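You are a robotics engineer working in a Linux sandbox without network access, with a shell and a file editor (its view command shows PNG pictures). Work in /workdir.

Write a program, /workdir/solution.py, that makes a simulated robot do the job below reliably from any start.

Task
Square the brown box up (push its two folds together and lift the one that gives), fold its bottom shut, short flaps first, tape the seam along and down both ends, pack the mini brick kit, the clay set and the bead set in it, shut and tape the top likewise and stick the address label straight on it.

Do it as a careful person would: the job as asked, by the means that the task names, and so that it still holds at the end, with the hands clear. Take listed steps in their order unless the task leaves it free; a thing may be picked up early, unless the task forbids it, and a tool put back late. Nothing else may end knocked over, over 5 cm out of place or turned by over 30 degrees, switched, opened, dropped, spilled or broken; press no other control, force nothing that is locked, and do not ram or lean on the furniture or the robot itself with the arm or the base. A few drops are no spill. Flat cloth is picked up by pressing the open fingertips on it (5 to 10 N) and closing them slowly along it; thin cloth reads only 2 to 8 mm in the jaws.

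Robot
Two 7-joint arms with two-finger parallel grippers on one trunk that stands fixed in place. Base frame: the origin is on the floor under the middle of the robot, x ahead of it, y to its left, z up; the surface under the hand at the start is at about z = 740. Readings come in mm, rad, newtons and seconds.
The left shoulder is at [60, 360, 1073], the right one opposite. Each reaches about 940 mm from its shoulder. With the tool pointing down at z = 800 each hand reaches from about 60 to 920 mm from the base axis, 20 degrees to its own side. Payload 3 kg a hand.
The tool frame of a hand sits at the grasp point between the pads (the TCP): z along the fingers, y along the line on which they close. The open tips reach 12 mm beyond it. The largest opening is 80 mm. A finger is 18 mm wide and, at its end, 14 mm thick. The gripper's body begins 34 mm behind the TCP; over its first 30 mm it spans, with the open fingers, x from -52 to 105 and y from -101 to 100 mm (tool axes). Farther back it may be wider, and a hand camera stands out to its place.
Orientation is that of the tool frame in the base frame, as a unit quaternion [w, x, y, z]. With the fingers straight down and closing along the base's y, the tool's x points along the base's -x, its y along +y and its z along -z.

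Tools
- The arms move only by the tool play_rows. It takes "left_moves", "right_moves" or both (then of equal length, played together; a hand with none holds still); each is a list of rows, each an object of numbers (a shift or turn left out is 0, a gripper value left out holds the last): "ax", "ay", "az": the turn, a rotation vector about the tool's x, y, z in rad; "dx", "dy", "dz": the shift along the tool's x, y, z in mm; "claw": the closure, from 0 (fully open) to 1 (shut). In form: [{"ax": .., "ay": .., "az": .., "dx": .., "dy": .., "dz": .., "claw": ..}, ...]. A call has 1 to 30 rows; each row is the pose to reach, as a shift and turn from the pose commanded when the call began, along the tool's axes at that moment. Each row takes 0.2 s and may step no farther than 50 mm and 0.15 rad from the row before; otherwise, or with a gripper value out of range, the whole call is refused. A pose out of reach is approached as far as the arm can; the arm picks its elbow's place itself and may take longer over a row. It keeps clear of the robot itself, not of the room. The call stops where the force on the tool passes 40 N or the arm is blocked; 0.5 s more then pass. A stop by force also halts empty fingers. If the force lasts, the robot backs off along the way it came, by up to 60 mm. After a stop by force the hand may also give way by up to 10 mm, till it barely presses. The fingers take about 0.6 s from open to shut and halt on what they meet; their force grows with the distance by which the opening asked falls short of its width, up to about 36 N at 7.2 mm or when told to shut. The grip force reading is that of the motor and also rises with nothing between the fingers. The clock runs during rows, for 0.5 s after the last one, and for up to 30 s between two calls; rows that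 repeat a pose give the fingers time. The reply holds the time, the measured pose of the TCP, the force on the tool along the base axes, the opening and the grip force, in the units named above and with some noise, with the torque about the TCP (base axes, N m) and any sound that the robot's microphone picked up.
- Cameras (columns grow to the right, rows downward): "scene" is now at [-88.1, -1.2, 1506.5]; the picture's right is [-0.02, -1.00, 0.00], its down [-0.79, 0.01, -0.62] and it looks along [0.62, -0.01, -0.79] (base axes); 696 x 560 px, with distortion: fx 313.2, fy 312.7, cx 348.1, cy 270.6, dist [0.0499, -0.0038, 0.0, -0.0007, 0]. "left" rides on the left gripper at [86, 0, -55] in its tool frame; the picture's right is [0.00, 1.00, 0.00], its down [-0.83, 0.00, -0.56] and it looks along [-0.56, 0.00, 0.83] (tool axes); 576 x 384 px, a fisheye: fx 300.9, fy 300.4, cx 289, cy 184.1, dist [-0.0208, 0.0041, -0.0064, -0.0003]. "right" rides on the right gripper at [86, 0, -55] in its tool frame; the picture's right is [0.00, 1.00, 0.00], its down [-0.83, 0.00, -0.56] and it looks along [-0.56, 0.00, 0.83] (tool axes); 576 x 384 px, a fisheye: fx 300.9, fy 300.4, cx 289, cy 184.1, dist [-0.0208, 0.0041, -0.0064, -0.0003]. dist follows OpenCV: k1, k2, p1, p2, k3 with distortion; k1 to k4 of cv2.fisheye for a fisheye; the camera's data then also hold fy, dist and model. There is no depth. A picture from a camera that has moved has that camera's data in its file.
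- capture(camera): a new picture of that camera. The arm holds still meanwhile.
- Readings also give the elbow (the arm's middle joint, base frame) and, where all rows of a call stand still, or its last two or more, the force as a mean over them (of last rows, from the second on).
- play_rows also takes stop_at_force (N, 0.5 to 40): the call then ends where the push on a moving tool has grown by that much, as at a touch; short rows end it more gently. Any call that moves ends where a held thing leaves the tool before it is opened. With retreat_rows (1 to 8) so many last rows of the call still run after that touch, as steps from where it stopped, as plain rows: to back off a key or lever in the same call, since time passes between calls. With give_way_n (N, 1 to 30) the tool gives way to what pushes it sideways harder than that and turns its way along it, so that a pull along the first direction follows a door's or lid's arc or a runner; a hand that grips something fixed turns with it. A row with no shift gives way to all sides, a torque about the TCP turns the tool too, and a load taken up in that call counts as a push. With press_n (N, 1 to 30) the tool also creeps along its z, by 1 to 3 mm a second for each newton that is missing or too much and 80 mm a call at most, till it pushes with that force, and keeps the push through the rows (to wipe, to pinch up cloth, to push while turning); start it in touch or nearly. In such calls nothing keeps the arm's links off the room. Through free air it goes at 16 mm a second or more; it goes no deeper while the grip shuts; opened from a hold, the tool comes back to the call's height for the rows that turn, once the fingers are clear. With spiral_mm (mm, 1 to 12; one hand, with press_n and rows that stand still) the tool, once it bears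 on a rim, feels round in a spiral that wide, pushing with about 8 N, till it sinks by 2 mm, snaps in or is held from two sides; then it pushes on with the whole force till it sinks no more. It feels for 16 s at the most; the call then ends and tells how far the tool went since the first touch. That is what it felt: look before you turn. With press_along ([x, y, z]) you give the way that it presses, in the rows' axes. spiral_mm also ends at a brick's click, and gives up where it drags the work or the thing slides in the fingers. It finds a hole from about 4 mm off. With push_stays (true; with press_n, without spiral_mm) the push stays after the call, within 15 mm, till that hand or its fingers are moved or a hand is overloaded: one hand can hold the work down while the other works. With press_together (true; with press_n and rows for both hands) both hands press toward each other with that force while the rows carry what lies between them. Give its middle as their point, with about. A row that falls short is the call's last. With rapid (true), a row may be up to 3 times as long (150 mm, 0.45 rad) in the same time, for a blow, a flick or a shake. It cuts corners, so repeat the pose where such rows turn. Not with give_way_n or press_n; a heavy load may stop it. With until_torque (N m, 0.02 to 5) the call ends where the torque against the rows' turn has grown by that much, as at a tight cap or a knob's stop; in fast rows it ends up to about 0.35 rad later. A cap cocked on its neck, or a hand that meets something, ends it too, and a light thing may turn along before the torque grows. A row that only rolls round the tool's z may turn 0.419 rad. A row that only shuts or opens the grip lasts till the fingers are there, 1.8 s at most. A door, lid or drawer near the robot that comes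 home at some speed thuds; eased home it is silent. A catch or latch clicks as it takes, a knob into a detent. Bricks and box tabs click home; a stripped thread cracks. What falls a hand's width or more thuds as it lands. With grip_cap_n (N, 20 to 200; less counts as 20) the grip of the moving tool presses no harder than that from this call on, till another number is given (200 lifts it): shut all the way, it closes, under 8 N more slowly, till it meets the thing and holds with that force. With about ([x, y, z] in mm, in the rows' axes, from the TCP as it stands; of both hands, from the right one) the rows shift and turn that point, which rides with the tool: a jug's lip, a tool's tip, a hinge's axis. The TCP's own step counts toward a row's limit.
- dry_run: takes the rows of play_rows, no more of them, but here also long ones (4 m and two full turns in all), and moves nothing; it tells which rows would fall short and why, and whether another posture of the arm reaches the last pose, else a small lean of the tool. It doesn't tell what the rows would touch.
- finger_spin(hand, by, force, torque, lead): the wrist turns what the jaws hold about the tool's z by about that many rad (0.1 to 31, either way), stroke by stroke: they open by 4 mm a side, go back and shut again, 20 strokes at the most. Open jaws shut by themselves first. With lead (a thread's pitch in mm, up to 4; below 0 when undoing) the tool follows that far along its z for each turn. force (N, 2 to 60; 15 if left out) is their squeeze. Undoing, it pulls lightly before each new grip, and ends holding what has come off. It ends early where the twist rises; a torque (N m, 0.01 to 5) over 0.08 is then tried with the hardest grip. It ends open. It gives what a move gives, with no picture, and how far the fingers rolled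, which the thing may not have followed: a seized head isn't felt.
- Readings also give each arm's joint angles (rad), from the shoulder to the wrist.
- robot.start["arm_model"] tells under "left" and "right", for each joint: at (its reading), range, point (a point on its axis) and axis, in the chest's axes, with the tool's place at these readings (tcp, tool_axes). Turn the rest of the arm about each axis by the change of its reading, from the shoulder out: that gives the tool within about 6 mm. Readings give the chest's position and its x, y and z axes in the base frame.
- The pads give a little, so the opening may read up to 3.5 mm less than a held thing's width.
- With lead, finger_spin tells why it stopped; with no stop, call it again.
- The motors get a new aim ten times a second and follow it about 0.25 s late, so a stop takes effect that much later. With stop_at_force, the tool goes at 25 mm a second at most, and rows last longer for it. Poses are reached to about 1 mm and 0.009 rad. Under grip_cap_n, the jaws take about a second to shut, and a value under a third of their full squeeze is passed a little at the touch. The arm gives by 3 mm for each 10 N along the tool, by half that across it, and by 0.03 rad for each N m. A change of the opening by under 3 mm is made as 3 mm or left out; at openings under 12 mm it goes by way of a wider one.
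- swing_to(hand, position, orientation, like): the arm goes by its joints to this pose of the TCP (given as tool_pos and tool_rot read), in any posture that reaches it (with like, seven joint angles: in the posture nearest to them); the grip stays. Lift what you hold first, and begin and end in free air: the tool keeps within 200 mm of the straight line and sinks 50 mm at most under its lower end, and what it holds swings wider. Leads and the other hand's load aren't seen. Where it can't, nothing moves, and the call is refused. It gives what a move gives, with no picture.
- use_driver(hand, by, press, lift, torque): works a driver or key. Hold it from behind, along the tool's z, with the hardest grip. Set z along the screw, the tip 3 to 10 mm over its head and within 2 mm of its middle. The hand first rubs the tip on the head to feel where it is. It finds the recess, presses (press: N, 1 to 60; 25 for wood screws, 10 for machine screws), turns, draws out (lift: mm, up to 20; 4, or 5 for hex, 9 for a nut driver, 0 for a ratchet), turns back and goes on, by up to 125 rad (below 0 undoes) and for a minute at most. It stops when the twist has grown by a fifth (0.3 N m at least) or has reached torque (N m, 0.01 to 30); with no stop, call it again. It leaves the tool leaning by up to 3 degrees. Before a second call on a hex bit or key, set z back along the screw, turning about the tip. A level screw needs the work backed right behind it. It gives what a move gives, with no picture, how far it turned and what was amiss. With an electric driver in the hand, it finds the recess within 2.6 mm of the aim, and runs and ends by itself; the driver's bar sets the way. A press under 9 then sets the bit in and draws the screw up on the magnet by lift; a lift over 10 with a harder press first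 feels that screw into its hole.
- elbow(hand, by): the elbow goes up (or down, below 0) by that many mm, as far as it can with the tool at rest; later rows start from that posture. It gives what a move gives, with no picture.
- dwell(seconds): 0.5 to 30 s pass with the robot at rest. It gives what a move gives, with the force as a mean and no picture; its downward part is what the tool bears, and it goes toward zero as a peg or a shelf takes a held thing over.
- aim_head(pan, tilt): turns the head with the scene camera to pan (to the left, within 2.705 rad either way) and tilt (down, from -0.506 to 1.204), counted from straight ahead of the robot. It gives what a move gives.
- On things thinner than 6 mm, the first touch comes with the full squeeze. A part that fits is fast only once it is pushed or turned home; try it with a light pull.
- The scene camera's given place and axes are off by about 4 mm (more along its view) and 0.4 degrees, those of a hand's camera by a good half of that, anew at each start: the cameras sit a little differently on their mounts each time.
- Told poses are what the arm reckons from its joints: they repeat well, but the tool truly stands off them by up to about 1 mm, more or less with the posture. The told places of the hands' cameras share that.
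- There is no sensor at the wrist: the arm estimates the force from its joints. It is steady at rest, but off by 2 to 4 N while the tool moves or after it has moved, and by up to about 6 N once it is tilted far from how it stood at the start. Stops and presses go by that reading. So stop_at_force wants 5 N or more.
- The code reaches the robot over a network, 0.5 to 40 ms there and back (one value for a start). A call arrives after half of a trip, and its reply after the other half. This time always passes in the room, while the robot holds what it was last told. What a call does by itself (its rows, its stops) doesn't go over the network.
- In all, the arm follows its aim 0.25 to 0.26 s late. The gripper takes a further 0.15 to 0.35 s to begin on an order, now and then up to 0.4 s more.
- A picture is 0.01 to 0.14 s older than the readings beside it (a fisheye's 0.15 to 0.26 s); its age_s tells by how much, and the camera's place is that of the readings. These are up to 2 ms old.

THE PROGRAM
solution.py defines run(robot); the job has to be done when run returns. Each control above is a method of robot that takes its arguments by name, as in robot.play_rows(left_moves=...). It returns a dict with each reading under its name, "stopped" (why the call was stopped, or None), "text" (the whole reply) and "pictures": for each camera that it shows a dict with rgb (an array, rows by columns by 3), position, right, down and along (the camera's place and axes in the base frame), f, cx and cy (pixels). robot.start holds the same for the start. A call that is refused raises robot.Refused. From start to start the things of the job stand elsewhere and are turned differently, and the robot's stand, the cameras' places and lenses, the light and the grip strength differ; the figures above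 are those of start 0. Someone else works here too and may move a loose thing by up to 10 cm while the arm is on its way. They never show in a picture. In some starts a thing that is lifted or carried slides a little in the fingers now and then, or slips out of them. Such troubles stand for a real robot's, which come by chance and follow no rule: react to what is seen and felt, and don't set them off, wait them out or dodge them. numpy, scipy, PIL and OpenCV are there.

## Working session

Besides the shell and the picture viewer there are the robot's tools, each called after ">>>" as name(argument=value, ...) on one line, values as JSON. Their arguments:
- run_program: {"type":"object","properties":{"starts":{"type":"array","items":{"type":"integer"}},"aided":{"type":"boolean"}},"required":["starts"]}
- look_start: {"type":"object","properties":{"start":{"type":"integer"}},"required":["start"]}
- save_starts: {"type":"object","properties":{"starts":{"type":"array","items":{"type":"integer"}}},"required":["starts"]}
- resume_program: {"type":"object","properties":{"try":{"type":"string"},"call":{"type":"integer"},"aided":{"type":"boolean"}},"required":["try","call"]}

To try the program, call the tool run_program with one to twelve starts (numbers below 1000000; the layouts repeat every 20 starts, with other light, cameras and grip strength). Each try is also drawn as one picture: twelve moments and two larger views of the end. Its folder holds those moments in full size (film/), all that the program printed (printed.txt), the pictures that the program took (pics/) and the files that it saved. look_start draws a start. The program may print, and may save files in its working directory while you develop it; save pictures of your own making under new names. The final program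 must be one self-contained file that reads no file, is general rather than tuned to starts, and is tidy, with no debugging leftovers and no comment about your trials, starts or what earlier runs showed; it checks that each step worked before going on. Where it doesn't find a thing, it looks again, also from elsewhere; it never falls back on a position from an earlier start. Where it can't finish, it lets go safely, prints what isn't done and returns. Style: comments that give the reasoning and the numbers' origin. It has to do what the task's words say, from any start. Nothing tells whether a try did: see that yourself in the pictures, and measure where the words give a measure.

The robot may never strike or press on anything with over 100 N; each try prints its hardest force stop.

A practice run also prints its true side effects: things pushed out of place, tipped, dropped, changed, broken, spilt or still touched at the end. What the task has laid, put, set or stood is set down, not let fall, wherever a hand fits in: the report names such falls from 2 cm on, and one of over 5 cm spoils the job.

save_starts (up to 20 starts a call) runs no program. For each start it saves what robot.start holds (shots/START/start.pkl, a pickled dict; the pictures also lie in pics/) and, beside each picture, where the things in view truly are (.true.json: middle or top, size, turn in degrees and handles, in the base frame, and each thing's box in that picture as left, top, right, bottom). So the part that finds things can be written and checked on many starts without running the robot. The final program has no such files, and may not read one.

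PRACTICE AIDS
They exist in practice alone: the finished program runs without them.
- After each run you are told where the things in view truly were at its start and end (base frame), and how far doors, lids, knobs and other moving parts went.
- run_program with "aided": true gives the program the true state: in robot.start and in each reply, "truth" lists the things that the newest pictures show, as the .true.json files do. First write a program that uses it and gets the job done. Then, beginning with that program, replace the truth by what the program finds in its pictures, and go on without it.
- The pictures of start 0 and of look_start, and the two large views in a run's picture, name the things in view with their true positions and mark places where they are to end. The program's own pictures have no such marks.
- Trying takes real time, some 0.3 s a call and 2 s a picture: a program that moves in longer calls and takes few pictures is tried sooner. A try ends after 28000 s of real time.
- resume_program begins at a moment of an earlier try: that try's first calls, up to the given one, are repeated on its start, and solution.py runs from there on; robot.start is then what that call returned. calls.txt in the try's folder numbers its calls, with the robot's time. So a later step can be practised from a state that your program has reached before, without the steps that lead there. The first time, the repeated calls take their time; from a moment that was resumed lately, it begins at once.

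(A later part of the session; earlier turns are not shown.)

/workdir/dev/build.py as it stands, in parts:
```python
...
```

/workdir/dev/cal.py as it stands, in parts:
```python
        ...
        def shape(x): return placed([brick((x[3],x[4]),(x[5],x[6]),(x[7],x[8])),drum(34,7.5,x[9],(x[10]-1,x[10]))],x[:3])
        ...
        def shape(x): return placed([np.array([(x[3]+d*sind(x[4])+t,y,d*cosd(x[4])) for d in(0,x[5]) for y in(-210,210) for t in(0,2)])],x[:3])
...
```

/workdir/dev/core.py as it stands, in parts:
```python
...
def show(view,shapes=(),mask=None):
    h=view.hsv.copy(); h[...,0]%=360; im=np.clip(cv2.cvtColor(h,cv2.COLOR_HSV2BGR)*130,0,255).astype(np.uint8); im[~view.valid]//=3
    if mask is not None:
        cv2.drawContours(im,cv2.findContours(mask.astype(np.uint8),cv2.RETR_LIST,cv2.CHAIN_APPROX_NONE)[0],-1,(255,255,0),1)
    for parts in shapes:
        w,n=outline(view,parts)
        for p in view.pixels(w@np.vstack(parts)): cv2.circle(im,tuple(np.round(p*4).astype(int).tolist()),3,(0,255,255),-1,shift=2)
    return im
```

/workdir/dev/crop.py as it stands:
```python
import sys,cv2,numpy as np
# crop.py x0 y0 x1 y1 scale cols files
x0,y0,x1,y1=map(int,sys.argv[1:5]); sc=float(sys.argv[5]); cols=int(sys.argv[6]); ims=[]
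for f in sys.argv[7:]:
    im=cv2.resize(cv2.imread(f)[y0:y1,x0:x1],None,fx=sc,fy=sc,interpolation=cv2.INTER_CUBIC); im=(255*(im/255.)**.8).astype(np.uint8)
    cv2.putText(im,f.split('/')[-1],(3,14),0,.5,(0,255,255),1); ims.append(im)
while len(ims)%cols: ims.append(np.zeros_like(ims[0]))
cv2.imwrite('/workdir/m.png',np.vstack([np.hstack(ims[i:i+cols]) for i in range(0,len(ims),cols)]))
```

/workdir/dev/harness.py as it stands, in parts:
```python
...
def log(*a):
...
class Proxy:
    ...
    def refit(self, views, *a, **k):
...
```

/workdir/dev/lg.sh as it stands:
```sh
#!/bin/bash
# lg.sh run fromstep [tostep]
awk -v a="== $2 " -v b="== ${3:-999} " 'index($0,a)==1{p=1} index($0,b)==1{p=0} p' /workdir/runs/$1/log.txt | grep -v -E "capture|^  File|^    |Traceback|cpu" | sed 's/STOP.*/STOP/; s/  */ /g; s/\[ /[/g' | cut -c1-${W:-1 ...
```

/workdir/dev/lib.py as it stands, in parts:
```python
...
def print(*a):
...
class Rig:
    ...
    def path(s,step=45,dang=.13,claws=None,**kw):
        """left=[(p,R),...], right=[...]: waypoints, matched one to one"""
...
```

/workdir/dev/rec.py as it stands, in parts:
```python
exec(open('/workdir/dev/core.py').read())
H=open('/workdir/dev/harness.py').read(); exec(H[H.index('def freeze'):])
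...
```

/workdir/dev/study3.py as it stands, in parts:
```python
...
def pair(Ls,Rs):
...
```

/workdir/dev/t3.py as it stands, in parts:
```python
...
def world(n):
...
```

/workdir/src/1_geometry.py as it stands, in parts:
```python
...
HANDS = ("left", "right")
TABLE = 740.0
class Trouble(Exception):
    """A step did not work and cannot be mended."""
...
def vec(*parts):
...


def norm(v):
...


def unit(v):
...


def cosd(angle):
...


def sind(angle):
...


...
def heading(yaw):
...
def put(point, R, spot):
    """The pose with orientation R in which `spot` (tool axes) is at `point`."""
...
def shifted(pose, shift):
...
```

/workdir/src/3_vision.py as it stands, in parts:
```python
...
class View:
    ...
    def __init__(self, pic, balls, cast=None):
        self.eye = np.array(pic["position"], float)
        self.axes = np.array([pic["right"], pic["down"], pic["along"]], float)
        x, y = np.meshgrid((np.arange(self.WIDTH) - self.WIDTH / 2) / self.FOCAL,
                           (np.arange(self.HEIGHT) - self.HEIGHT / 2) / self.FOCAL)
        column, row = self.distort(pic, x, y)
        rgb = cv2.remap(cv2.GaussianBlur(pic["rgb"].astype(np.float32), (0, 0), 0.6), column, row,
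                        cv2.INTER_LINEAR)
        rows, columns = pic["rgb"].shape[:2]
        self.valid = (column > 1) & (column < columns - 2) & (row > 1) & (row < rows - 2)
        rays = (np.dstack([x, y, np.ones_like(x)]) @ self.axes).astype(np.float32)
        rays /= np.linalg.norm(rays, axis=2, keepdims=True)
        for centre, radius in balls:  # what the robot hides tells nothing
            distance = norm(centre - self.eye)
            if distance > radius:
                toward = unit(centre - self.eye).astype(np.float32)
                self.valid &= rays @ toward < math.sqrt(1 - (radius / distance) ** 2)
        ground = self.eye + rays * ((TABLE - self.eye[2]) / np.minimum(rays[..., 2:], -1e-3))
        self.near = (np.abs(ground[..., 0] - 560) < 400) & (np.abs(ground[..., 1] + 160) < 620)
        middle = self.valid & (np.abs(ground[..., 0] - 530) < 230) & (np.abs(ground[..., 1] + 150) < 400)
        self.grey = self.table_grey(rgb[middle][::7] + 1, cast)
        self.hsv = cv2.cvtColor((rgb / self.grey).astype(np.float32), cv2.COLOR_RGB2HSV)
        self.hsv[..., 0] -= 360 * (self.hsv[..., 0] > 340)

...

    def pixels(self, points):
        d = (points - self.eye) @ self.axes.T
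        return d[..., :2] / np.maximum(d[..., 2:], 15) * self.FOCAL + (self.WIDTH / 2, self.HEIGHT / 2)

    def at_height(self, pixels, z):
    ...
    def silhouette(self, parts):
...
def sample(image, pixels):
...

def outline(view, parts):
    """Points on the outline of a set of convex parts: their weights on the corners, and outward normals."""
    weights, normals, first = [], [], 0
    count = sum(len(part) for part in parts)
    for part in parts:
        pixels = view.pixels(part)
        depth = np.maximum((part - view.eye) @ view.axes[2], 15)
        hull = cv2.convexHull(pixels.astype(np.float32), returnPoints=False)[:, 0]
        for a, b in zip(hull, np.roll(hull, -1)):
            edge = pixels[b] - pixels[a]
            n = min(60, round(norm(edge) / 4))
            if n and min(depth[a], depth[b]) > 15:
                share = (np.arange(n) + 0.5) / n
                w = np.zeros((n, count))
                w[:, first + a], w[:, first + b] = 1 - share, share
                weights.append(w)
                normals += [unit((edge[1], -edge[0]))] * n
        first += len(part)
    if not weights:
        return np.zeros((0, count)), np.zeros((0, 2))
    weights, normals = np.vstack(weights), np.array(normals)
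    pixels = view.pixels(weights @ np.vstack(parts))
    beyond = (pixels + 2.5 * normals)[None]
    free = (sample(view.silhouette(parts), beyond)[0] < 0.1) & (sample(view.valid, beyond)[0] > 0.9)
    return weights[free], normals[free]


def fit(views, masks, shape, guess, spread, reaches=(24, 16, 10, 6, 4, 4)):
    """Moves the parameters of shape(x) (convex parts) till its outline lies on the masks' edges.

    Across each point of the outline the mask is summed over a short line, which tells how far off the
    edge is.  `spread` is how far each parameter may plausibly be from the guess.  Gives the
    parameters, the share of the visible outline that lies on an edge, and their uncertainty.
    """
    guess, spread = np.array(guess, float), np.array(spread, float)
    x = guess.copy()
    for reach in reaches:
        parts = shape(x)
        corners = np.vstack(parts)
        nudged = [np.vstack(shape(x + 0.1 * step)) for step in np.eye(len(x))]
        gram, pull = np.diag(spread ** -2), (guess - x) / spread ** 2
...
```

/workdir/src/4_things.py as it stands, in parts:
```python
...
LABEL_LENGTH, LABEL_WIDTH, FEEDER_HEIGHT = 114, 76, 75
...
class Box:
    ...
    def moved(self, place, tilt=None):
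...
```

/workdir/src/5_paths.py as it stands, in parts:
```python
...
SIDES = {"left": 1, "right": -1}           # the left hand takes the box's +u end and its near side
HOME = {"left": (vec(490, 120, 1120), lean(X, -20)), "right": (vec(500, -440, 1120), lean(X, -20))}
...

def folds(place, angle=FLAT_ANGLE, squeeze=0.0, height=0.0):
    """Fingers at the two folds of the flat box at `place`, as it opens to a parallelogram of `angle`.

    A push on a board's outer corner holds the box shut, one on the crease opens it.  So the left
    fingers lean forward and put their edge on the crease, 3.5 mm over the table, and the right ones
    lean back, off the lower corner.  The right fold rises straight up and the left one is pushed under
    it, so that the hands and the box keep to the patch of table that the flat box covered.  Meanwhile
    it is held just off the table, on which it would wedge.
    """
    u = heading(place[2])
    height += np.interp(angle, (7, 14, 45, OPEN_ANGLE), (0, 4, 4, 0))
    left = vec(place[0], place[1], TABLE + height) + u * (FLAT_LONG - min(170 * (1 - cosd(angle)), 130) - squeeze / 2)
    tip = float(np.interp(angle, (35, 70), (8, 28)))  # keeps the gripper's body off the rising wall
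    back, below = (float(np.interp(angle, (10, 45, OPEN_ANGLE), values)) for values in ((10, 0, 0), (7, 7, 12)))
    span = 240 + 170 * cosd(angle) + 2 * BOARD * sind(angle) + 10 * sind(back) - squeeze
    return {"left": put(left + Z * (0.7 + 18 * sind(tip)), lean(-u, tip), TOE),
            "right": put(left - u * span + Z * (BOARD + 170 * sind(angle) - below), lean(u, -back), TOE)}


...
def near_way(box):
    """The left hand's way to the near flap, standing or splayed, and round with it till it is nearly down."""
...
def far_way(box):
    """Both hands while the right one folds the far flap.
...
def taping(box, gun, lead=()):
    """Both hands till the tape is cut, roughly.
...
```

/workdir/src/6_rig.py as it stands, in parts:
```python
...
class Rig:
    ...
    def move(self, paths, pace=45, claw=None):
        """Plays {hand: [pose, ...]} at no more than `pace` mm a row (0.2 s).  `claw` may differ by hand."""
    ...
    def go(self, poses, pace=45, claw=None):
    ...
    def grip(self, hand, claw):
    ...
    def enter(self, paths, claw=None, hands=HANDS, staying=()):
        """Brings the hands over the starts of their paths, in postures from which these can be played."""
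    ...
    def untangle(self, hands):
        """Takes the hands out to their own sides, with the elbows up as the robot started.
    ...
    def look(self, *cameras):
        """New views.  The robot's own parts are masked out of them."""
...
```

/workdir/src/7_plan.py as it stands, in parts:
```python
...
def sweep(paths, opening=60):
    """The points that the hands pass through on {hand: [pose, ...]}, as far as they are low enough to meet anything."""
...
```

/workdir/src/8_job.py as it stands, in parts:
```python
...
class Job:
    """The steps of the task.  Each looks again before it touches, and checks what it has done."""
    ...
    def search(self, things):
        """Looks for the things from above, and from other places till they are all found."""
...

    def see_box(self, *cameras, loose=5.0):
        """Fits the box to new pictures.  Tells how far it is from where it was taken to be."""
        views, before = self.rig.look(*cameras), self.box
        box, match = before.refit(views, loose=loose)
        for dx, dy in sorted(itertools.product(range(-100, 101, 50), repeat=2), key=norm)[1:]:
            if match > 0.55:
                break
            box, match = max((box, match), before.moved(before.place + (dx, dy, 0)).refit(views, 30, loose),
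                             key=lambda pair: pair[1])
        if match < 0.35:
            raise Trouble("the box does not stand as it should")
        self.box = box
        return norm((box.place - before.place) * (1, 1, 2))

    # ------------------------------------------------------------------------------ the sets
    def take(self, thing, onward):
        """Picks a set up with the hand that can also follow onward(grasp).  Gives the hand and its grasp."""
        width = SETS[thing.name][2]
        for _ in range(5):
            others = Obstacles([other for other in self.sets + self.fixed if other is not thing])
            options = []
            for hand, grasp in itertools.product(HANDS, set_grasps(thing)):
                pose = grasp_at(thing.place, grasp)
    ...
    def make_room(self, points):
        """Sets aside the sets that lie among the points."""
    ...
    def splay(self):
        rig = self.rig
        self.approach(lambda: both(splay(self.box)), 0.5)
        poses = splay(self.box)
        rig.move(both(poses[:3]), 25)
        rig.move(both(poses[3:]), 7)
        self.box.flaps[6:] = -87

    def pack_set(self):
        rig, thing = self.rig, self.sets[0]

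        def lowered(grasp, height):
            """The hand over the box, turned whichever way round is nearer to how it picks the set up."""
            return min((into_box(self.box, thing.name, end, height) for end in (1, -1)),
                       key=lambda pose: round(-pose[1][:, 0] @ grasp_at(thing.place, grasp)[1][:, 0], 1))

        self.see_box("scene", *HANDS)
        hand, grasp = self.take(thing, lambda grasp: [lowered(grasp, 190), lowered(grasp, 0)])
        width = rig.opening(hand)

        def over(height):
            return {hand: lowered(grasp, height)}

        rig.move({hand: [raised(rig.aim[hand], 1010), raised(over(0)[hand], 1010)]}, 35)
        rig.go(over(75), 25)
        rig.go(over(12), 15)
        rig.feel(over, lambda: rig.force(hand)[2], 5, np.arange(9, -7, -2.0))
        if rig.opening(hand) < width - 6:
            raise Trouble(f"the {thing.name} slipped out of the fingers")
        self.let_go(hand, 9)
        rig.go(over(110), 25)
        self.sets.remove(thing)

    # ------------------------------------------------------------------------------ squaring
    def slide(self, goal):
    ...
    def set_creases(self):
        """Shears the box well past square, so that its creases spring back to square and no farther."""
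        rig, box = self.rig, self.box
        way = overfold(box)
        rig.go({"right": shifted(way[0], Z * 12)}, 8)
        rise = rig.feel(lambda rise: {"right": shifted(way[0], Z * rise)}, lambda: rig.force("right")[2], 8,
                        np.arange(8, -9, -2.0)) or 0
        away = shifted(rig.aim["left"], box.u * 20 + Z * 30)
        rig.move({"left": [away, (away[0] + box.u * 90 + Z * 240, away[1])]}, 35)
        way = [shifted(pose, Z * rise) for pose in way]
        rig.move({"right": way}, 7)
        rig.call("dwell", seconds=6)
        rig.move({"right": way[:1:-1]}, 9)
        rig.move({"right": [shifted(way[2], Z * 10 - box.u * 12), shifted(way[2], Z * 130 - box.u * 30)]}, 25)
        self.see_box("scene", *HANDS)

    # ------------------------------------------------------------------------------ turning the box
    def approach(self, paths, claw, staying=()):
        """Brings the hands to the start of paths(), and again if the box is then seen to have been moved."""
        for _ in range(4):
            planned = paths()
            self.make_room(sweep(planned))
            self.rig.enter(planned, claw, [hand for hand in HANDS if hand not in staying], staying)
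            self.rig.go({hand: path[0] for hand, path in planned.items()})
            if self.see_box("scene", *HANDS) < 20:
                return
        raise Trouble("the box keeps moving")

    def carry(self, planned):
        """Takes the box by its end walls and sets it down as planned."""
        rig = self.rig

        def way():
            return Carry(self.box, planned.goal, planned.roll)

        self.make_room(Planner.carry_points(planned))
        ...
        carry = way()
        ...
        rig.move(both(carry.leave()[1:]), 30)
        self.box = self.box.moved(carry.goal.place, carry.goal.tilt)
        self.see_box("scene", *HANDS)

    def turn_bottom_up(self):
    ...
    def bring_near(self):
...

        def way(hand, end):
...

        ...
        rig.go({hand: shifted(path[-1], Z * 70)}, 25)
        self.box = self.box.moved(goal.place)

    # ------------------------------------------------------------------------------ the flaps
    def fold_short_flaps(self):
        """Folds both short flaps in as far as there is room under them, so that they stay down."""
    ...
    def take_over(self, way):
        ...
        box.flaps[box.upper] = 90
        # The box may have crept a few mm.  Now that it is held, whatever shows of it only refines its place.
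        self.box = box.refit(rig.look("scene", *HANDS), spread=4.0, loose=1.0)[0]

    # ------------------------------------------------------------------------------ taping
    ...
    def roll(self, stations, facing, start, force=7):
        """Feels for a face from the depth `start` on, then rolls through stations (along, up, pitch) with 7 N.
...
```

```bash
cd /workdir; python - <<'E'
p='src/3_vision.py'; s=open(p).read()
a=s.index('def outline(view, parts):')
s=s[:a]+'''def outline(view, parts):
    """Points on the outline of a set of convex parts.

    Gives their weights on the corners, their outward normals, and the share of its edge that each stands for.
    """
    weights, normals, shares, first = [], [], [], 0
    count = sum(len(part) for part in parts)
    for part in parts:
        pixels, depth = view.pixels(part), view.depth(part)
        hull = cv2.convexHull(pixels.astype(np.float32), returnPoints=False)[:, 0]
        for a, b in zip(hull, np.roll(hull, -1)):
            edge = pixels[b] - pixels[a]
            n = min(60, round(norm(edge) / 4))
            if n and min(depth[a], depth[b]) > 15:
                share = (np.arange(n) + 0.5) / n
                w = np.zeros((n, count))
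                w[:, first + a], w[:, first + b] = 1 - share, share
                weights.append(w)
                normals += [unit((edge[1], -edge[0]))] * n
                shares += [min(norm(part[b] - part[a]) / 60, 1) / max(n, 6)] * n
        first += len(part)
    if not weights:
        return np.zeros((0, count)), np.zeros((0, 2)), np.zeros(0)
    weights, normals = np.vstack(weights), np.array(normals)
    beyond = (view.pixels(weights @ np.vstack(parts)) + 2.5 * normals)[None]
    free = (sample(view.silhouette(parts), beyond)[0] < 0.1) & (sample(view.valid, beyond)[0] > 0.9)
    return weights[free], normals[free], np.array(shares)[free]


def fit(views, masks, shape, guess, spread, reaches=(24, 16, 10, 6, 4, 4)):
    """Moves the parameters of shape(x) (convex parts) till its outline lies on the masks' edges.

    Across each point of the outline the mask is summed over a short line, which tells how far off the
    edge is.  `spread` is how far each parameter may plausibly be from the guess.  Gives the
    parameters, the share of the visible outline that lies on an edge, and their uncertainty.
    """
    guess, spread = np.array(guess, float), np.array(spread, float)
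    x = guess.copy()
    for reach in reaches:
        parts = shape(x)
        corners = np.vstack(parts)
        nudged = [np.vstack(shape(x + 0.1 * step)) for step in np.eye(len(x))]
        gram, pull = np.diag(spread ** -2), (guess - x) / spread ** 2
        seen = agreed = 0
        for view, mask in zip(views, masks):
            weights, normals, shares = outline(view, parts)
            if not len(weights):
                continue
            points = weights @ corners
            pixels, zoom = view.pixels(points), view.FOCAL / view.depth(points)
            step = np.maximum(zoom, 1)  # the lines go by pixels, or by mm where these are longer
            line = pixels[:, None] + (normals * step[:, None])[:, None] * np.arange(-reach, reach + 1)[:, None]
            profile, clear = sample(mask, line), sample(view.valid, line).min(1) > 0.9
            offset = profile.sum(1) - reach - 0.5
            edge = clear & (profile[:, 0] > 0.5) & (profile[:, -1] < 0.5)
            slope = np.column_stack([((view.pixels(weights @ c) - pixels) * normals).sum(1) for c in nudged]) * 10
            # The points of an edge err together, so a whole edge counts as three measurements.
            trust = 3 * shares * edge / (1 + (view.error * zoom) ** 2) / (1 + (offset / (0.4 * reach)) ** 2)
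            gram += slope.T @ (slope * trust[:, None])
            pull += slope.T @ (offset * step * trust)
            seen += shares @ clear
            agreed += shares @ (edge & (np.abs(offset) < 3))
        x += np.linalg.solve(gram, pull)
    return x, agreed / (seen + 0.5), np.sqrt(np.diag(np.linalg.inv(gram)))
'''
s=s.replace('''        self.axes = np.array([pic["right"], pic["down"], pic["along"]], float)
''','''        self.axes = np.array([pic["right"], pic["down"], pic["along"]], float)
        self.error = 2.0 if pic["model"] == "fisheye" else 6.0  # mm on the table, from the cameras' mounts
''')
s=s.replace('''    def pixels(self, points):
        d = (points - self.eye) @ self.axes.T
        return d[..., :2] / np.maximum(d[..., 2:], 15) * self.FOCAL + (self.WIDTH / 2, self.HEIGHT / 2)
''','''    def depth(self, points):
        return np.maximum((points - self.eye) @ self.axes[2], 15)

    def pixels(self, points):
        across = (points - self.eye) @ self.axes[:2].T
        return across / self.depth(points)[..., None] * self.FOCAL + (self.WIDTH / 2, self.HEIGHT / 2)
''')
open(p,'w').write(s)
p='dev/core.py'; s=open(p).read(); s=s.replace("w,n=outline","w,n,_=outline"); open(p,'w').write(s)
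E
OMP_NUM_THREADS=1 python dev/v2.py bf 025_start7 029_start7 030_start7 024_start0 033_start7 2>&1 | tail -60; cat dev/t2.py dev/t1.py | head -70
```

```text
== 025_start7
36 90 prior [1.  4.1 1.2] err [0.1 1.4 0.2] 0.91 skew 0.2 [1503, 1039, 1065]
44 90 prior [0.1 0.4 0.1] err [1.4 2.2 0.9] 0.79 skew 1.2 [1503, 959, 960]
65 180 prior [0.5 0.  0. ] err [-2.1  4.2 -0.9] 0.86 skew -0.3 [1503, 995, 995]
73 180 prior [-3.3  3.9 -0.7] err [-1.1  0.3 -0. ] 0.64 skew 0.3 [1503, 1115, 1115]
85 180 prior [-0.  -0.4 -0. ] err [ 1.3 -3.3  2.2] 0.73 skew 3.2 [1503, 1033, 1032]
== 029_start7
== 030_start7
210 180 prior [-1.9 -2.3  0.3] err [-1.9  3.6 -0.4] 0.84 skew 0.1 [1503, 995, 995]
233 90 prior [2. 0. 0.] err [2.1 4.  0.5] 0.85 skew 0.6 [1503, 960, 960]
242 90 prior [2.7 3.3 0.5] err [ 1.   3.4 -0.5] 0.84 skew 0.2 [1503, 977, 976]
262 0 prior [-2.3 -0.2 -0.5] err [ 2.7  3.5 -0.4] 0.83 skew -0.5 [1503, 915, 915]
270 0 prior [ 2.4 -0.5  0.6] err [ 0.9  1.  -0.7] 0.81 skew 1.6 [1503, 1045, 1200]
283 0 prior [0. 0. 0.] err [-0.3  0.4 -0. ] 0.87 skew 0.3 [1503, 1058, 1057]
289 0 prior [ 0.8  1.8 -0. ] err [-0.5  0.7 -0.1] 0.85 skew 0.1 [1503, 971, 970]
[295] brick kit True [-1.5 -1.1 -0.2]
312 0 prior [-0.4  0.3 -0. ] err [-2.1  1.3 -0. ] 0.86 skew -0.0 [1503, 968, 1210]
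[318] clay set True [-1.5 -0.1 -0.4]
335 0 prior [-1.7  1.8 -0.7] err [-2.6  1.8 -0.2] 0.93 skew 0.3 [1503, 969, 1210]
[343] bead set True [-0.5  1.1  0.3]
363 0 prior [-3.   1.5 -0.3] err [-1.2  1.2 -0. ] 0.79 skew -1.1 [1503, 1033, 1032]
== 024_start0
[4, 5, 6] brown box True [ 2.6  0.2 -0. ]
[4, 5, 6] brick kit True [0.4 3.5 1.4]
[4, 5, 6] clay set True [ 3.2  2.1 -0.6]
[4, 5, 6] bead set True [3.4 0.3 0.8]
[4, 5, 6] tape gun True [3.6 1.1 0.8]
[4, 5, 6] address label True [1.2 3.7 0.2]
[4, 5, 6] leaflet True None
[9, 10, 11] brown box True [ 0.9  6.9 -0.2]
[14, 15, 16] brown box True [ 2.1 -1.   0. ]
[19, 20, 21] brown box True [ 2.   5.1 -0.6]
[24, 25, 26] brown box True [ 2.5 -0.6  0.1]
[29, 30, 31] brown box True [ 2.4  4.9 -0.6]
== 033_start7
375 0 prior [-1.9 -1.6  0. ] err [-4.6  3.4 -0.2] 0.6 skew -0.3 [1503, 925, 964]
403 0 prior [-4.7 -2.1 -2.4] err [-3.2  2.4 -2.5] 0.0 skew 1.2 [1503, 850, 882]
[410] tape gun True [-2.8  1.2  0.7]
exec(open('/workdir/dev/mock.py').read())
for n in range(20):
    L=layout(n); th={'mini brick kit':set_of('brick kit'),'clay set':set_of('clay set'),'bead set':set_of('bead set'),'address label':Label(),'red tape gun':Thing('gun','red',GUN_RED,GUN_BODY),'box leaflet':Leaflet()}
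    pl=L['brown box']; b=opened(pl)
    P1=both([at_folds(pl,8,100),at_folds(pl,8,0)]+[folds(pl,a,0) for a in range(0,91,10)])
    P2={'right':overfold(b)}; P3=both(Carry(b,b.moved(b.place,180),-20).arrive())
    o=f'{n:2d} {pl.round()}'
    for k,t in th.items():
        t.place=L[k]
        if t.place is None: o+=' | none'; continue
        ob=Obstacles([t]); o+=f' | {k[:4]}'
        for P in(P1,P2,P3): o+=f' {min(99,min(ob.room(swept(p,hand_points(48))) for p in P.values())):3.0f}'
    print(o)
exec(open('/workdir/dev/cal.py').read().split("if __name__")[0])
import time
ims=[]; L={}
for n in range(20):
    t0=time.time(); Vs=startviews(n); T=truths(n); vs=list(Vs.values()); o=f'{n:2d}'
    th={'brown box':Thing('flat','brown',[brick((-205,205),(-137,137),(0,9))]),'mini brick kit':set_of('brick kit'),'clay set':set_of('clay set'),'bead set':set_of('bead set'),'address label':Label(),'red tape gun':Thing('gun','red',GUN_RED,GUN_BODY),'box leaflet':Leaflet()}
    for k,t in th.items():
        ok=t.find(vs); g=T.get(k)
        if not ok: o+=f' | {k[-5:]} NONE'; continue
        if g is None: o+=f' | ({t.place[0]:.0f},{t.place[1]:.0f},{t.place[2]:.0f})'; continue
        c=vec(*g['centre'][:2],g['yaw'])
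        if k=='brown box': c[:2]+=85*heading(c[2])[:2]
        if k=='box leaflet': c[2]+=90; c[:2]-=92*heading(c[2])[:2]
        if k=='address label': c[2]+=90
        e=t.place-c; o+=f' | {e[0]:4.1f} {e[1]:4.1f} {wrap(e[2],180):4.1f}'
    e=table_edge(Vs['scene']); print(o,f'edge {e[0][0]:.0f} {yaw_of(e[1]):.0f}',f'{time.time()-t0:.1f}s'); L[n]=({t.name:t.place for t in th.values()},e)
    im=show(Vs['scene'],[placed(t.shape,t.place) for t in th.values() if t.place is not None]); p=Vs['scene'].pixels(np.array([e[0]+s*500*np.cross(Z,e[1]) for s in(1,-1)])).astype(int); cv2.line(im,tuple(p[0].tolist()),tuple(p[1].tolist()),(0,0,255)); ims.append(im[120:400,230:630])
pickle.dump(L,open('/workdir/dev/layouts.pkl','wb')); cv2.imwrite('/workdir/m.png',tile(ims,4))
```

```bash
cd /workdir; cat > dev/t8.py <<'E'
exec(open('/workdir/dev/t3.py').read().split("if __name__")[0])
for n in range(20):
    L,th=world(n); print(n,'edge %.0f'%L['edge'][0],*[f"{k[:4]}{np.round(v).astype(int)}" for k,v in [('flat',L['brown box'])]+[(k,t.place) for k,t in th.items()]])
E
python dev/t8.py | sed 's/  */ /g; s/\[ /[/g'
```

```text
0 edge 266 flat[470 -240 90] mini[347 144 100] clay[611 2 -175] bead[677 -171 130] addr[570 120 180] red [482 -591 11] box [776 -240 0]
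1 edge 274 flat[470 -190 90] mini[340 155 -90] clay[461 236 102] bead[687 -248 -170] addr[570 170 180] red [479 -546 10] box [784 -190 0]
2 edge 322 flat[498 -155 113] mini[387 266 -78] clay[476 159 91] bead[718 -201 91] addr[573 281 177] red [535 -435 13] box [815 -141 12]
3 edge 286 flat[486 -142 92] mini[353 167 92] clay[493 230 -121] bead[692 -80 34] addr[640 151 180] red [554 -445 -8] box [796 -142 0]
4 edge 374 flat[496 -244 93] mini[485 158 -93] clay[589 257 79] bead[775 -167 -148] addr[647 69 194] red [679 -551 14] box [884 -244 0]
5 edge 322 flat[601 -289 100] mini[379 90 -93] clay[461 76 92] bead[769 16 0] addr[601 133 166] red [596 -581 21] box [832 -289 0]
6 edge 226 flat[420 -240 90] mini[335 29 -177] clay[396 188 70] bead[653 -159 -51] addr[520 120 180] red [429 -596 10] box [727 -260 0]
7 edge 270 flat[470 -240 90] mini[314 197 87] clay[426 196 -67] bead[692 -53 8] addr[570 120 180] red [480 -589 11] box [777 -260 0]
8 edge 318 flat[500 -211 110] mini[467 75 -12] clay[505 243 -63] bead[757 -34 -101] addr[634 149 183] red [634 -491 34] box [828 -211 0]
9 edge 274 flat[455 -152 68] mini[357 214 -91] clay[486 190 -88] bead[703 -89 91] addr[609 186 184] red [501 -484 360] box [789 -129 -6]
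10 edge 310 flat[521 -221 104] mini[385 194 -88] clay[489 157 -70] bead[743 2 -94] addr[628 214 167] red [527 -538 1] box [812 -146 2]
11 edge 266 flat[407 -138 97] mini[450 203 -158] clay[685 -33 -91] bead[675 -275 -97] addr[659 142 167] red [587 -576 -3] box [803 -256 -1]
12 edge 266 flat[440 -283 80] mini[350 79 106] clay[458 157 82] bead[663 -345 149] addr[640 80 204] red [503 -622 32] box [789 -327 2]
13 edge 270 flat[470 -140 90] mini[432 252 28] clay[683 -29 62] bead[690 -221 65] addr[570 220 180] red [481 -493 11] box [777 -160 0]
14 edge 322 flat[586 -91 116] mini[418 356 -161] clay[454 195 -158] bead[729 137 -4] addr[692 251 183] red [594 -440 19] box [832 -91 0]
15 edge 218 flat[420 -140 90] mini[308 217 74] clay[408 239 96] bead[647 -61 80] addr[520 220 180] red [429 -496 10] box [727 -160 0]
16 edge 266 flat[443 -128 84] mini[445 237 88] clay[548 193 78] bead[655 -250 125] addr[670 152 200] red [542 -506 19] box [809 -109 -4]
17 edge 318 flat[492 -171 76] mini[374 169 -88] clay[485 138 101] bead[701 -311 -66] addr[639 183 153] red [605 -533 6] box [828 -171 0]
18 edge 214 flat[400 -316 94] mini[315 156 -86] clay[414 227 109] bead[642 -91 178] addr[437 11 166] red [463 -606 26] box [750 -145 -6]
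19 edge 322 flat[500 -204 70] mini[379 134 -94] clay[510 141 -116] bead[772 -132 101] addr[702 155 179] red [582 -545 13] box [832 -204 0]
```

```bash
cd /workdir; python - <<'E'
p='src/8_job.py'; s=open(p).read()
a=s.index('    def see_box(self'); b=s.index('    # ------------------------------------------------------------------------------ the sets')
s=s[:a]+'''    def see_box(self, loose=5.0):
        """Measures the box from above, with a hand's camera on either side of it."""
        before = self.box
        for shift in ((0, 0, 0), (-60, 50, 50), (60, -50, 50)):
            self.rig.enter({hand: [shifted(vantage(before.place, hand), shift)] for hand in HANDS}, claw=0)
            views = self.rig.look("scene", *HANDS)
            box, match = before.refit(views, loose=loose)
            for dx, dy in sorted(itertools.product(range(-100, 101, 50), repeat=2), key=norm)[1:]:
                if match > 0.6:
                    break
                box, match = max((box, match), before.moved(before.place + (dx, dy, 0)).refit(views, 30, loose),
                                 key=lambda pair: pair[1])
            if match > 0.5:
                self.box = box
                return
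        raise Trouble("the box does not stand as it should")

    def box_stayed(self):
        """A look from where the hands are.  That sees too little to measure by, but shows if the box was moved."""
        box, match = self.box.refit(self.rig.look("scene", *HANDS), 15)
        return match > 0.4 and norm((box.place - self.box.place) * (1, 1, 2)) < 14

'''+s[b:]
s=s.replace('''        self.see_box("scene", *HANDS)
        hand, grasp = self.take(thing, lambda grasp: [lowered''','''        self.see_box()
        hand, grasp = self.take(thing, lambda grasp: [lowered''')
s=s.replace('''shifted(way[2], Z * 130 - box.u * 30)]}, 25)
        self.see_box("scene", *HANDS)
''','''shifted(way[2], Z * 130 - box.u * 30)]}, 25)
        self.see_box()
''')
s=s.replace('''        self.box = self.box.moved(carry.goal.place, carry.goal.tilt)
        self.see_box("scene", *HANDS)
''','''        self.box = self.box.moved(carry.goal.place, carry.goal.tilt)
        self.see_box()
''')
a=s.index('    def approach(self'); b=s.index('    def carry(self')
s=s[:a]+'''    def approach(self, paths, claw, prepare=None):
        """Brings the hands to the start of paths(), and again if the box is then seen to have been moved."""
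        for _ in range(4):
            planned, before = paths(), self.box
            self.make_room(sweep(planned))
            staying = prepare() if prepare else ()
            self.rig.enter(planned, claw, [hand for hand in HANDS if hand not in staying], staying)
            self.rig.go({hand: path[0] for hand, path in planned.items()})
            if _ and self.stood or self.box_stayed():
                return
            self.see_box()
            self.stood = norm((self.box.place - before.place) * (1, 1, 2)) < 10
        raise Trouble("the box keeps moving")

'''+s[b:]
open(p,'w').write(s)
E
grep -n "see_box\|approach(" src/8_job.py
```

```text
52:    def see_box(self, loose=5.0):
129:        self.approach(lambda: both(splay(self.box)), 0.5)
143:        self.see_box()
233:        self.see_box()
236:    def approach(self, paths, claw, prepare=None):
246:            self.see_box()
258:        self.approach(lambda: way().whole(), Carry.CLAW)
272:        self.see_box()
293:        self.approach(lambda: way(hand, end), 0.3)
307:        self.approach(lambda: both(short_flaps(self.box, track)), 0)
339:        self.approach(lambda: far_way(self.box), {"left": 0, "right": 0.7}, staying=["left"])
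349:        self.approach(lambda: far_way(self.box), {"left": 0, "right": 0.7})
```

```bash
cd /workdir; python - <<'E'
p='src/8_job.py'; s=open(p).read()
a=s.index('    def approach(self'); b=s.index('    def carry(self')
s=s[:a]+'''    def approach(self, paths, claw, prepare=tuple):
        """Brings the hands to the start of paths(), and again if the box is then seen to have been moved.

        prepare() may put hands over that start beforehand, in postures of its choice; it gives their names.
        """
        for last in (False, True):
            planned = paths()
            self.make_room(sweep(planned))
            staying = prepare()
            self.rig.enter(planned, claw, [hand for hand in HANDS if hand not in staying], staying)
            self.rig.go({hand: path[0] for hand, path in planned.items()})
            if last or self.box_stayed():
                return
            self.see_box()

'''+s[b:]
s=s.replace('''        rig = self.rig
        rig.untangle(["right"])
        rig.enter(taping(self.box, self.gun.place, near_way(self.box)), 0, hands=["left"])
        self.approach(lambda: far_way(self.box), {"left": 0, "right": 0.7}, staying=["left"])
''','''        rig = self.rig

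        def left_first():
            """The left arm keeps its posture till the tape is on, so it chooses first."""
            rig.untangle(["right"])
            rig.enter(taping(self.box, self.gun.place, near_way(self.box)), 0, hands=["left"])
            return ["left"]

        self.see_box()
        self.approach(lambda: far_way(self.box), {"left": 0, "right": 0.7}, left_first)
''')
s=s.replace('''        # The box may have crept a few mm.  Now that it is held, whatever shows of it only refines its place.
        self.box = box.refit(rig.look("scene", *HANDS), spread=4.0, loose=1.0)[0]
''','''        # The box may have crept meanwhile, and tape takes only within about 15 mm of the seam.
        rig.enter({"right": [shifted(vantage(box.place, "right"), (70, 110, 30))]}, 0.2)
        seen, match = box.refit(rig.look("scene", "right"), spread=6.0, loose=0.5)
        if match > 0.5:
            self.box = seen
''')
s=s.replace('''        self.box = self.box.moved(goal.place)

''','''        self.box = self.box.moved(goal.place)
        self.see_box()

''')
s=s.replace('''        self.see_box()
        hand, grasp = self.take(thing, lambda grasp: [lowered''','''        hand, grasp = self.take(thing, lambda grasp: [lowered''')
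s=s.replace('''        rig.go(over(110), 25)
        self.sets.remove(thing)
''','''        rig.go(over(110), 25)
        self.sets.remove(thing)
        self.see_box()
''')
open(p,'w').write(s)
p='src/5_paths.py'; s=open(p).read()
s=s.replace('''def folds(place''','''def vantage(place, hand):
    """A hand beside a place, from where its camera looks down on it."""
    return vec(place[0] + 55, place[1] + SIDES[hand] * 240, 1130), HOME[hand][1]


def folds(place''',1)
s=s.rstrip('\n')+'''


PINCH = 16  # mm of the label that go between the pads, of the 24 that stand out from the feeder


def edge_on(tip, toward, pitch, side):
    """A hand with one finger over the other, its tip at `tip`, that points `pitch` below a level direction."""
    z, x = toward * cosd(pitch) - Z * sind(pitch), side * np.cross(Z, toward)
    return put(tip, np.column_stack([x, np.cross(z, x), z]), 12 * Z)


def at_feeder(place, side, back=0.0, up=0.0):
    """The hand at the label's free end.  It points 32 degrees down, which keeps its body 14 mm over the table."""
    out = heading(place[2])
    tip = vec(place[0], place[1], TABLE + FEEDER_HEIGHT + up) + out * (LABEL_LENGTH / 2 - PINCH + back)
    return edge_on(tip, -out, 32, side)
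'''
open(p,'w').write(s)
E
cat > dev/x5.py <<'E'
def lookat(eye,target,x=None):
    z=unit(target-eye); y=unit(np.cross(z,Z)); d=np.cross(z,y)
    C=np.column_stack([-y,-d,z]); M=np.column_stack([[0,1,0],unit([-.83,0,-.56]),unit([-.56,0,.83])])
    R=C@M.T; return eye-R@vec(86,0,-55),R
_f=Job.finish_tape
def _finish(self):
    self.box=self.box.moved(vec(429,-189,68)); _f(self)
Job.finish_tape=_finish
def after(job,P):
    rig=job.rig
    try:
        log('== 90 label'); job.see_box(); job.search([job.label])
        pl=job.label.place; side=1
        t=at_feeder(pl,side)[0]+vec(30,0,20); pr=lookat(t+vec(40,-190,130),t); log(pr)
        path=[at_feeder(pl,side,40,60),at_feeder(pl,side,40),at_feeder(pl,side),at_feeder(pl,side,0,150)]
        rig.enter({'left':path,'right':[pr]*4},{'left':.6,'right':0}); rig.go({'left':path[0],'right':pr}); rig.look('left','right')
        rig.move({'left':path[1:3]},12); rig.look('left','right')
        rig.grip('left',1); rig.look('right')
        for back,up in((0,8),(0,16),(-4,28),(-10,40),(-18,55),(-24,70),(-26,90),(-26,120),(-26,150)):
            rig.go({'left':at_feeder(pl,side,back,up)},6)
            if up in(16,40,70,120,150): rig.look('right')
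        rig.look('left')
    except Exception as e: log(traceback.format_exc())
E
python dev/build.py from=033_start7:25 extra=dev/x5.py
```

```text
22:40:41
resume runs/033_start7 call 441
```

>>> resume_program(try="runs/033_start7", call=441, aided=true)

```text
start 7: the program ran to its end; ended at 656 s after 74 calls; force stops 0; side effects: order label is still touched; picture: runs/037_start7/film.png
truly, at the start (base frame, mm): brown box middle [470.0, -155.0, 742.0], turned -90.0 degrees; mini brick kit middle [314.0, 197.0, 760.0], turned 87.0 degrees; brown box inside top [425.0, -155.0, 828.0], turned -90.0 degrees; clay set middle [426.0, 196.0, 760.0], turned -67.0 degrees; bead set middle [692.0, -53.0, 757.0], turned 8.0 degrees; address label middle [570.0, 120.0, 815.0], turned -90.0 degrees; label feeder middle [596.0, 120.0, 777.0], turned -90.0 degrees; brown box back top flap middle [564.0, -325.0, 752.0], turned to 0.0 degrees (shut 90.0, open 0.0); brown box front top flap middle [564.0, -155.0, 742.0], turned to 0.0 degrees (shut 90.0, open 0.0); brown box left top flap middle [560.0, -120.0, 749.0], turned to 0.0 degrees (shut 90.0, open 0.0); brown box back wall middle [470.0, -325.0, 752.0], turned to 178.0 degrees (shut 90.0, open 0.0); brown box left wall middle [470.0, -120.0, 749.0], turned to 2.0 degrees (shut 90.0, open 0.0); brown box back bottom flap middle [376.0, -325.0, 752.0], turned to 0.0 degrees (shut 90.0, open 0.0); brown box front bottom flap middle [376.0, -155.0, 742.0], turned to 0.0 degrees (shut 90.0, open 0.0); brown box left bottom flap middle [380.0, -120.0, 749.0], turned to 0.0 degrees (shut 90.0, open 0.0); box leaflet middle [869.0, -260.0, 873.0], turned -90.0 degrees
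truly, at the end (base frame, mm): brown box middle [509.0, -221.0, 792.0], turned -112.0 degrees; address label middle [583.0, 120.0, 936.0], turned -90.0 degrees; label feeder middle [595.0, 120.0, 777.0], turned -90.0 degrees; brown box left wall middle [474.0, -76.0, 792.0], turned to 89.6 degrees (shut 90.0, open 0.0); brown box left top flap middle [458.0, -116.0, 839.0], turned to 90.0 degrees (shut 90.0, open 0.0); brown box front top flap middle [469.0, -204.0, 843.0], turned to 90.2 degrees (shut 90.0, open 0.0); brown box back top flap middle [388.0, -173.0, 843.0], turned to 90.3 degrees (shut 90.0, open 0.0); brown box back wall middle [348.0, -157.0, 792.0], turned to 90.4 degrees (shut 90.0, open 0.0); brown box right top flap middle [399.0, -262.0, 839.0], turned to 90.0 degrees (shut 90.0, open 0.0); brown box right wall middle [383.0, -302.0, 792.0], turned to 89.6 degrees (shut 90.0, open 0.0); box leaflet middle [869.0, -260.0, 873.0], turned -90.0 degrees
truly, parts that move: brown box back top flap turns from 90 (shut) to 0 (open) degrees: 0 at the start, 0 to 90.3 on the way, 90.3 at the end; brown box front top flap turns from 90 (shut) to 0 (open) degrees: 0 at the start, 0 to 90.3 on the way, 90.2 at the end; brown box left top flap turns from 90 (shut) to 0 (open) degrees: 0 at the start, 0 to 90 on the way, 90 at the end; brown box back wall turns from 90 (shut) to 0 (open) degrees: 178 at the start, 90.3 to 178 on the way, 90.4 at the end; brown box left wall turns from 90 (shut) to 0 (open) degrees: 2 at the start, 2 to 89.6 on the way, 89.6 at the end; brown box back bottom flap turns from 90 (shut) to 0 (open) degrees: 0 at the start, 0 to 90 on the way, 90 at the end; brown box front bottom flap turns from 90 (shut) to 0 (open) degrees: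 0 at the start, 0 to 90 on the way, 90 at the end; brown box left bottom flap turns from 90 (shut) to 0 (open) degrees: 0 at the start, 0 to 0 on the way, 0 at the end
reached 28 at 623s
```

```bash
cd /workdir; W=200 dev/lg.sh 037_start7 25 90 | grep -E "==|heard" | sed 's/L\[[^]]*\] F\[[^]]*\] w80//; s/T\[[^]]*\]//'; W=200 dev/lg.sh 037_start7 90; ls runs/037_start7/pics | grep png | tr '\n' ' '
```

```text
== 25 tape the top's seam (call 441, 579s)
 #444 582s roll  R[441 -159 1041] F[0 0 1] w22  | heard: rip 
 #445 583s roll  R[431 -182 1038] F[1 0 1] w22  | heard: rip 
 #446 584s roll  R[422 -205 1036] F[-1 0 0] w22  | heard: rip 
 #447 585s roll  R[412 -229 1033] F[1 0 0] w22  | heard: rip 
 #448 586s roll  R[403 -252 1029] F[0 -1 2] w22  | heard: rip 
 #449 587s roll  R[394 -275 1026] F[-1 0 2] w22  | heard: rip 
 #450 588s roll  R[385 -297 1022] F[0 1 1] w22  | heard: rip 
 #452 590s roll  R[367 -343 1013] F[-1 0 1] w22  | heard: rip 
 #453 592s roll  R[357 -366 1007] F[0 0 1] w22  | heard: rip 
 #454 593s roll  R[348 -388 1002] F[0 0 1] w22  | heard: rip 
 #455 594s roll  R[339 -410 997] F[-1 0 3] w22  | heard: rip 
 #459 600s roll  R[320 -459 945] F[-3 -6 -6] w22  | heard: rip 
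 #461 601s roll  R[320 -458 933] F[-2 -5 -6] w22  | heard: rip 
 #463 603s roll  R[320 -458 909] F[-3 -6 -6] w22  | heard: rip 
 #464 604s roll  R[321 -458 897] F[-3 -8 -6] w22  | heard: snap, rip 
== 26 cut the tape (call 464, 604s)
 #469 608s cut_tape  R[343 -402 952] F[-2 -6 -6] w22  | heard: snap 
== 27 put the tape gun back (call 471, 610s)
== 90 label
 #481 626s rise L[377 -157 1130] F[0 1 1] w80 T[-0.2 0.2 -0.4] R[437 -618 1130] F[0 -1 -1] w64 
 #482 629s enter L[484 50 1130] F[0 0 0] w80 R[484 -430 1130] F[0 -3 0] w80 
 refit [429. -189. 68.] -> [426.9 -187.6 68. ] skew -0.5 flaps [88. 88. 81. 81. 90. 90. 93. 91.] match 0.86 true [428.5 -189. 792. -112. 90. ]
 #486 630s enter L[489 120 1129] F[-2 -2 0] w80 R[501 -440 1130] F[0 0 -1] w80 
 find address label: [568.2 121.1 180. ] (0.0s) err [-1.8 1.1 -0. ]
(array([566.3, 29.4, 952.9]), array([[0.2, -1. , -0.1],
 #490 634s swing swing_to L[476 121 1130] F[-1 0 1] w80 ql[0.6 -0.5 -0. 2.6 -1.5 0.5 0.2] 
 #491 636s swing swing_to R[566 29 1129] F[0 -2 -1] w80 qr[-0.5 0.3 1.2 1.8 0. 1.1 -1.2] 
 #492 638s enter L[476 120 1130] F[1 0 3] w32 T[-0.1 0.4 -0.3] R[566 30 1130] F[0 -2 0] w80 
 #493 640s L[477 122 882] F[1 0 1] w32 R[566 30 953] F[-1 -1 -2] w80 
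 #496 644s L[517 121 822] F[1 0 0] w32 
 #499 645s grip L[518 121 830] F[-1 4 19] w2 T[-0.3 -0.5 -0.5] 
 #501 646s L[520 121 833] F[6 2 8] w0 T[-0.4 -0.1 -0.6] 
 #502 647s L[516 121 836] F[3 -1 -10] w0 T[-0.5 0.6 -0.6] 
 #504 648s L[521 120 849] F[0 1 -1] w0 T[-0.1 0.1 -0.5] 
 #505 649s L[527 121 861] F[2 0 0] w0 
 #507 650s L[535 121 877] F[0 0 -1] w0 
 #508 652s L[541 121 892] F[0 -1 1] w0 
 #510 653s L[543 121 912] F[-1 -1 0] w0 
 #511 654s L[543 121 941] F[0 -1 0] w0 
 #513 656s L[543 121 972] F[1 1 1] w0 T[-0.2 0.2 -0.4] 
== end (call 515, 656s)
538_scene.png 539_left.png 540_right.png 542_scene.png 543_left.png 544_right.png 549_left.png 550_right.png 552_left.png 553_right.png 555_right.png 558_right.png 561_right.png 564_right.png 567_right.png 569_right.png 570_left.png 
```

```bash
cd /workdir/runs/037_start7/pics; python /workdir/dev/crop.py 100 20 500 320 1.2 4 550_right.png 553_right.png 555_right.png 558_right.png 561_right.png 564_right.png 567_right.png 569_right.png 549_left.png 552_left.png 570_left.png
```

```text
(no output)
```

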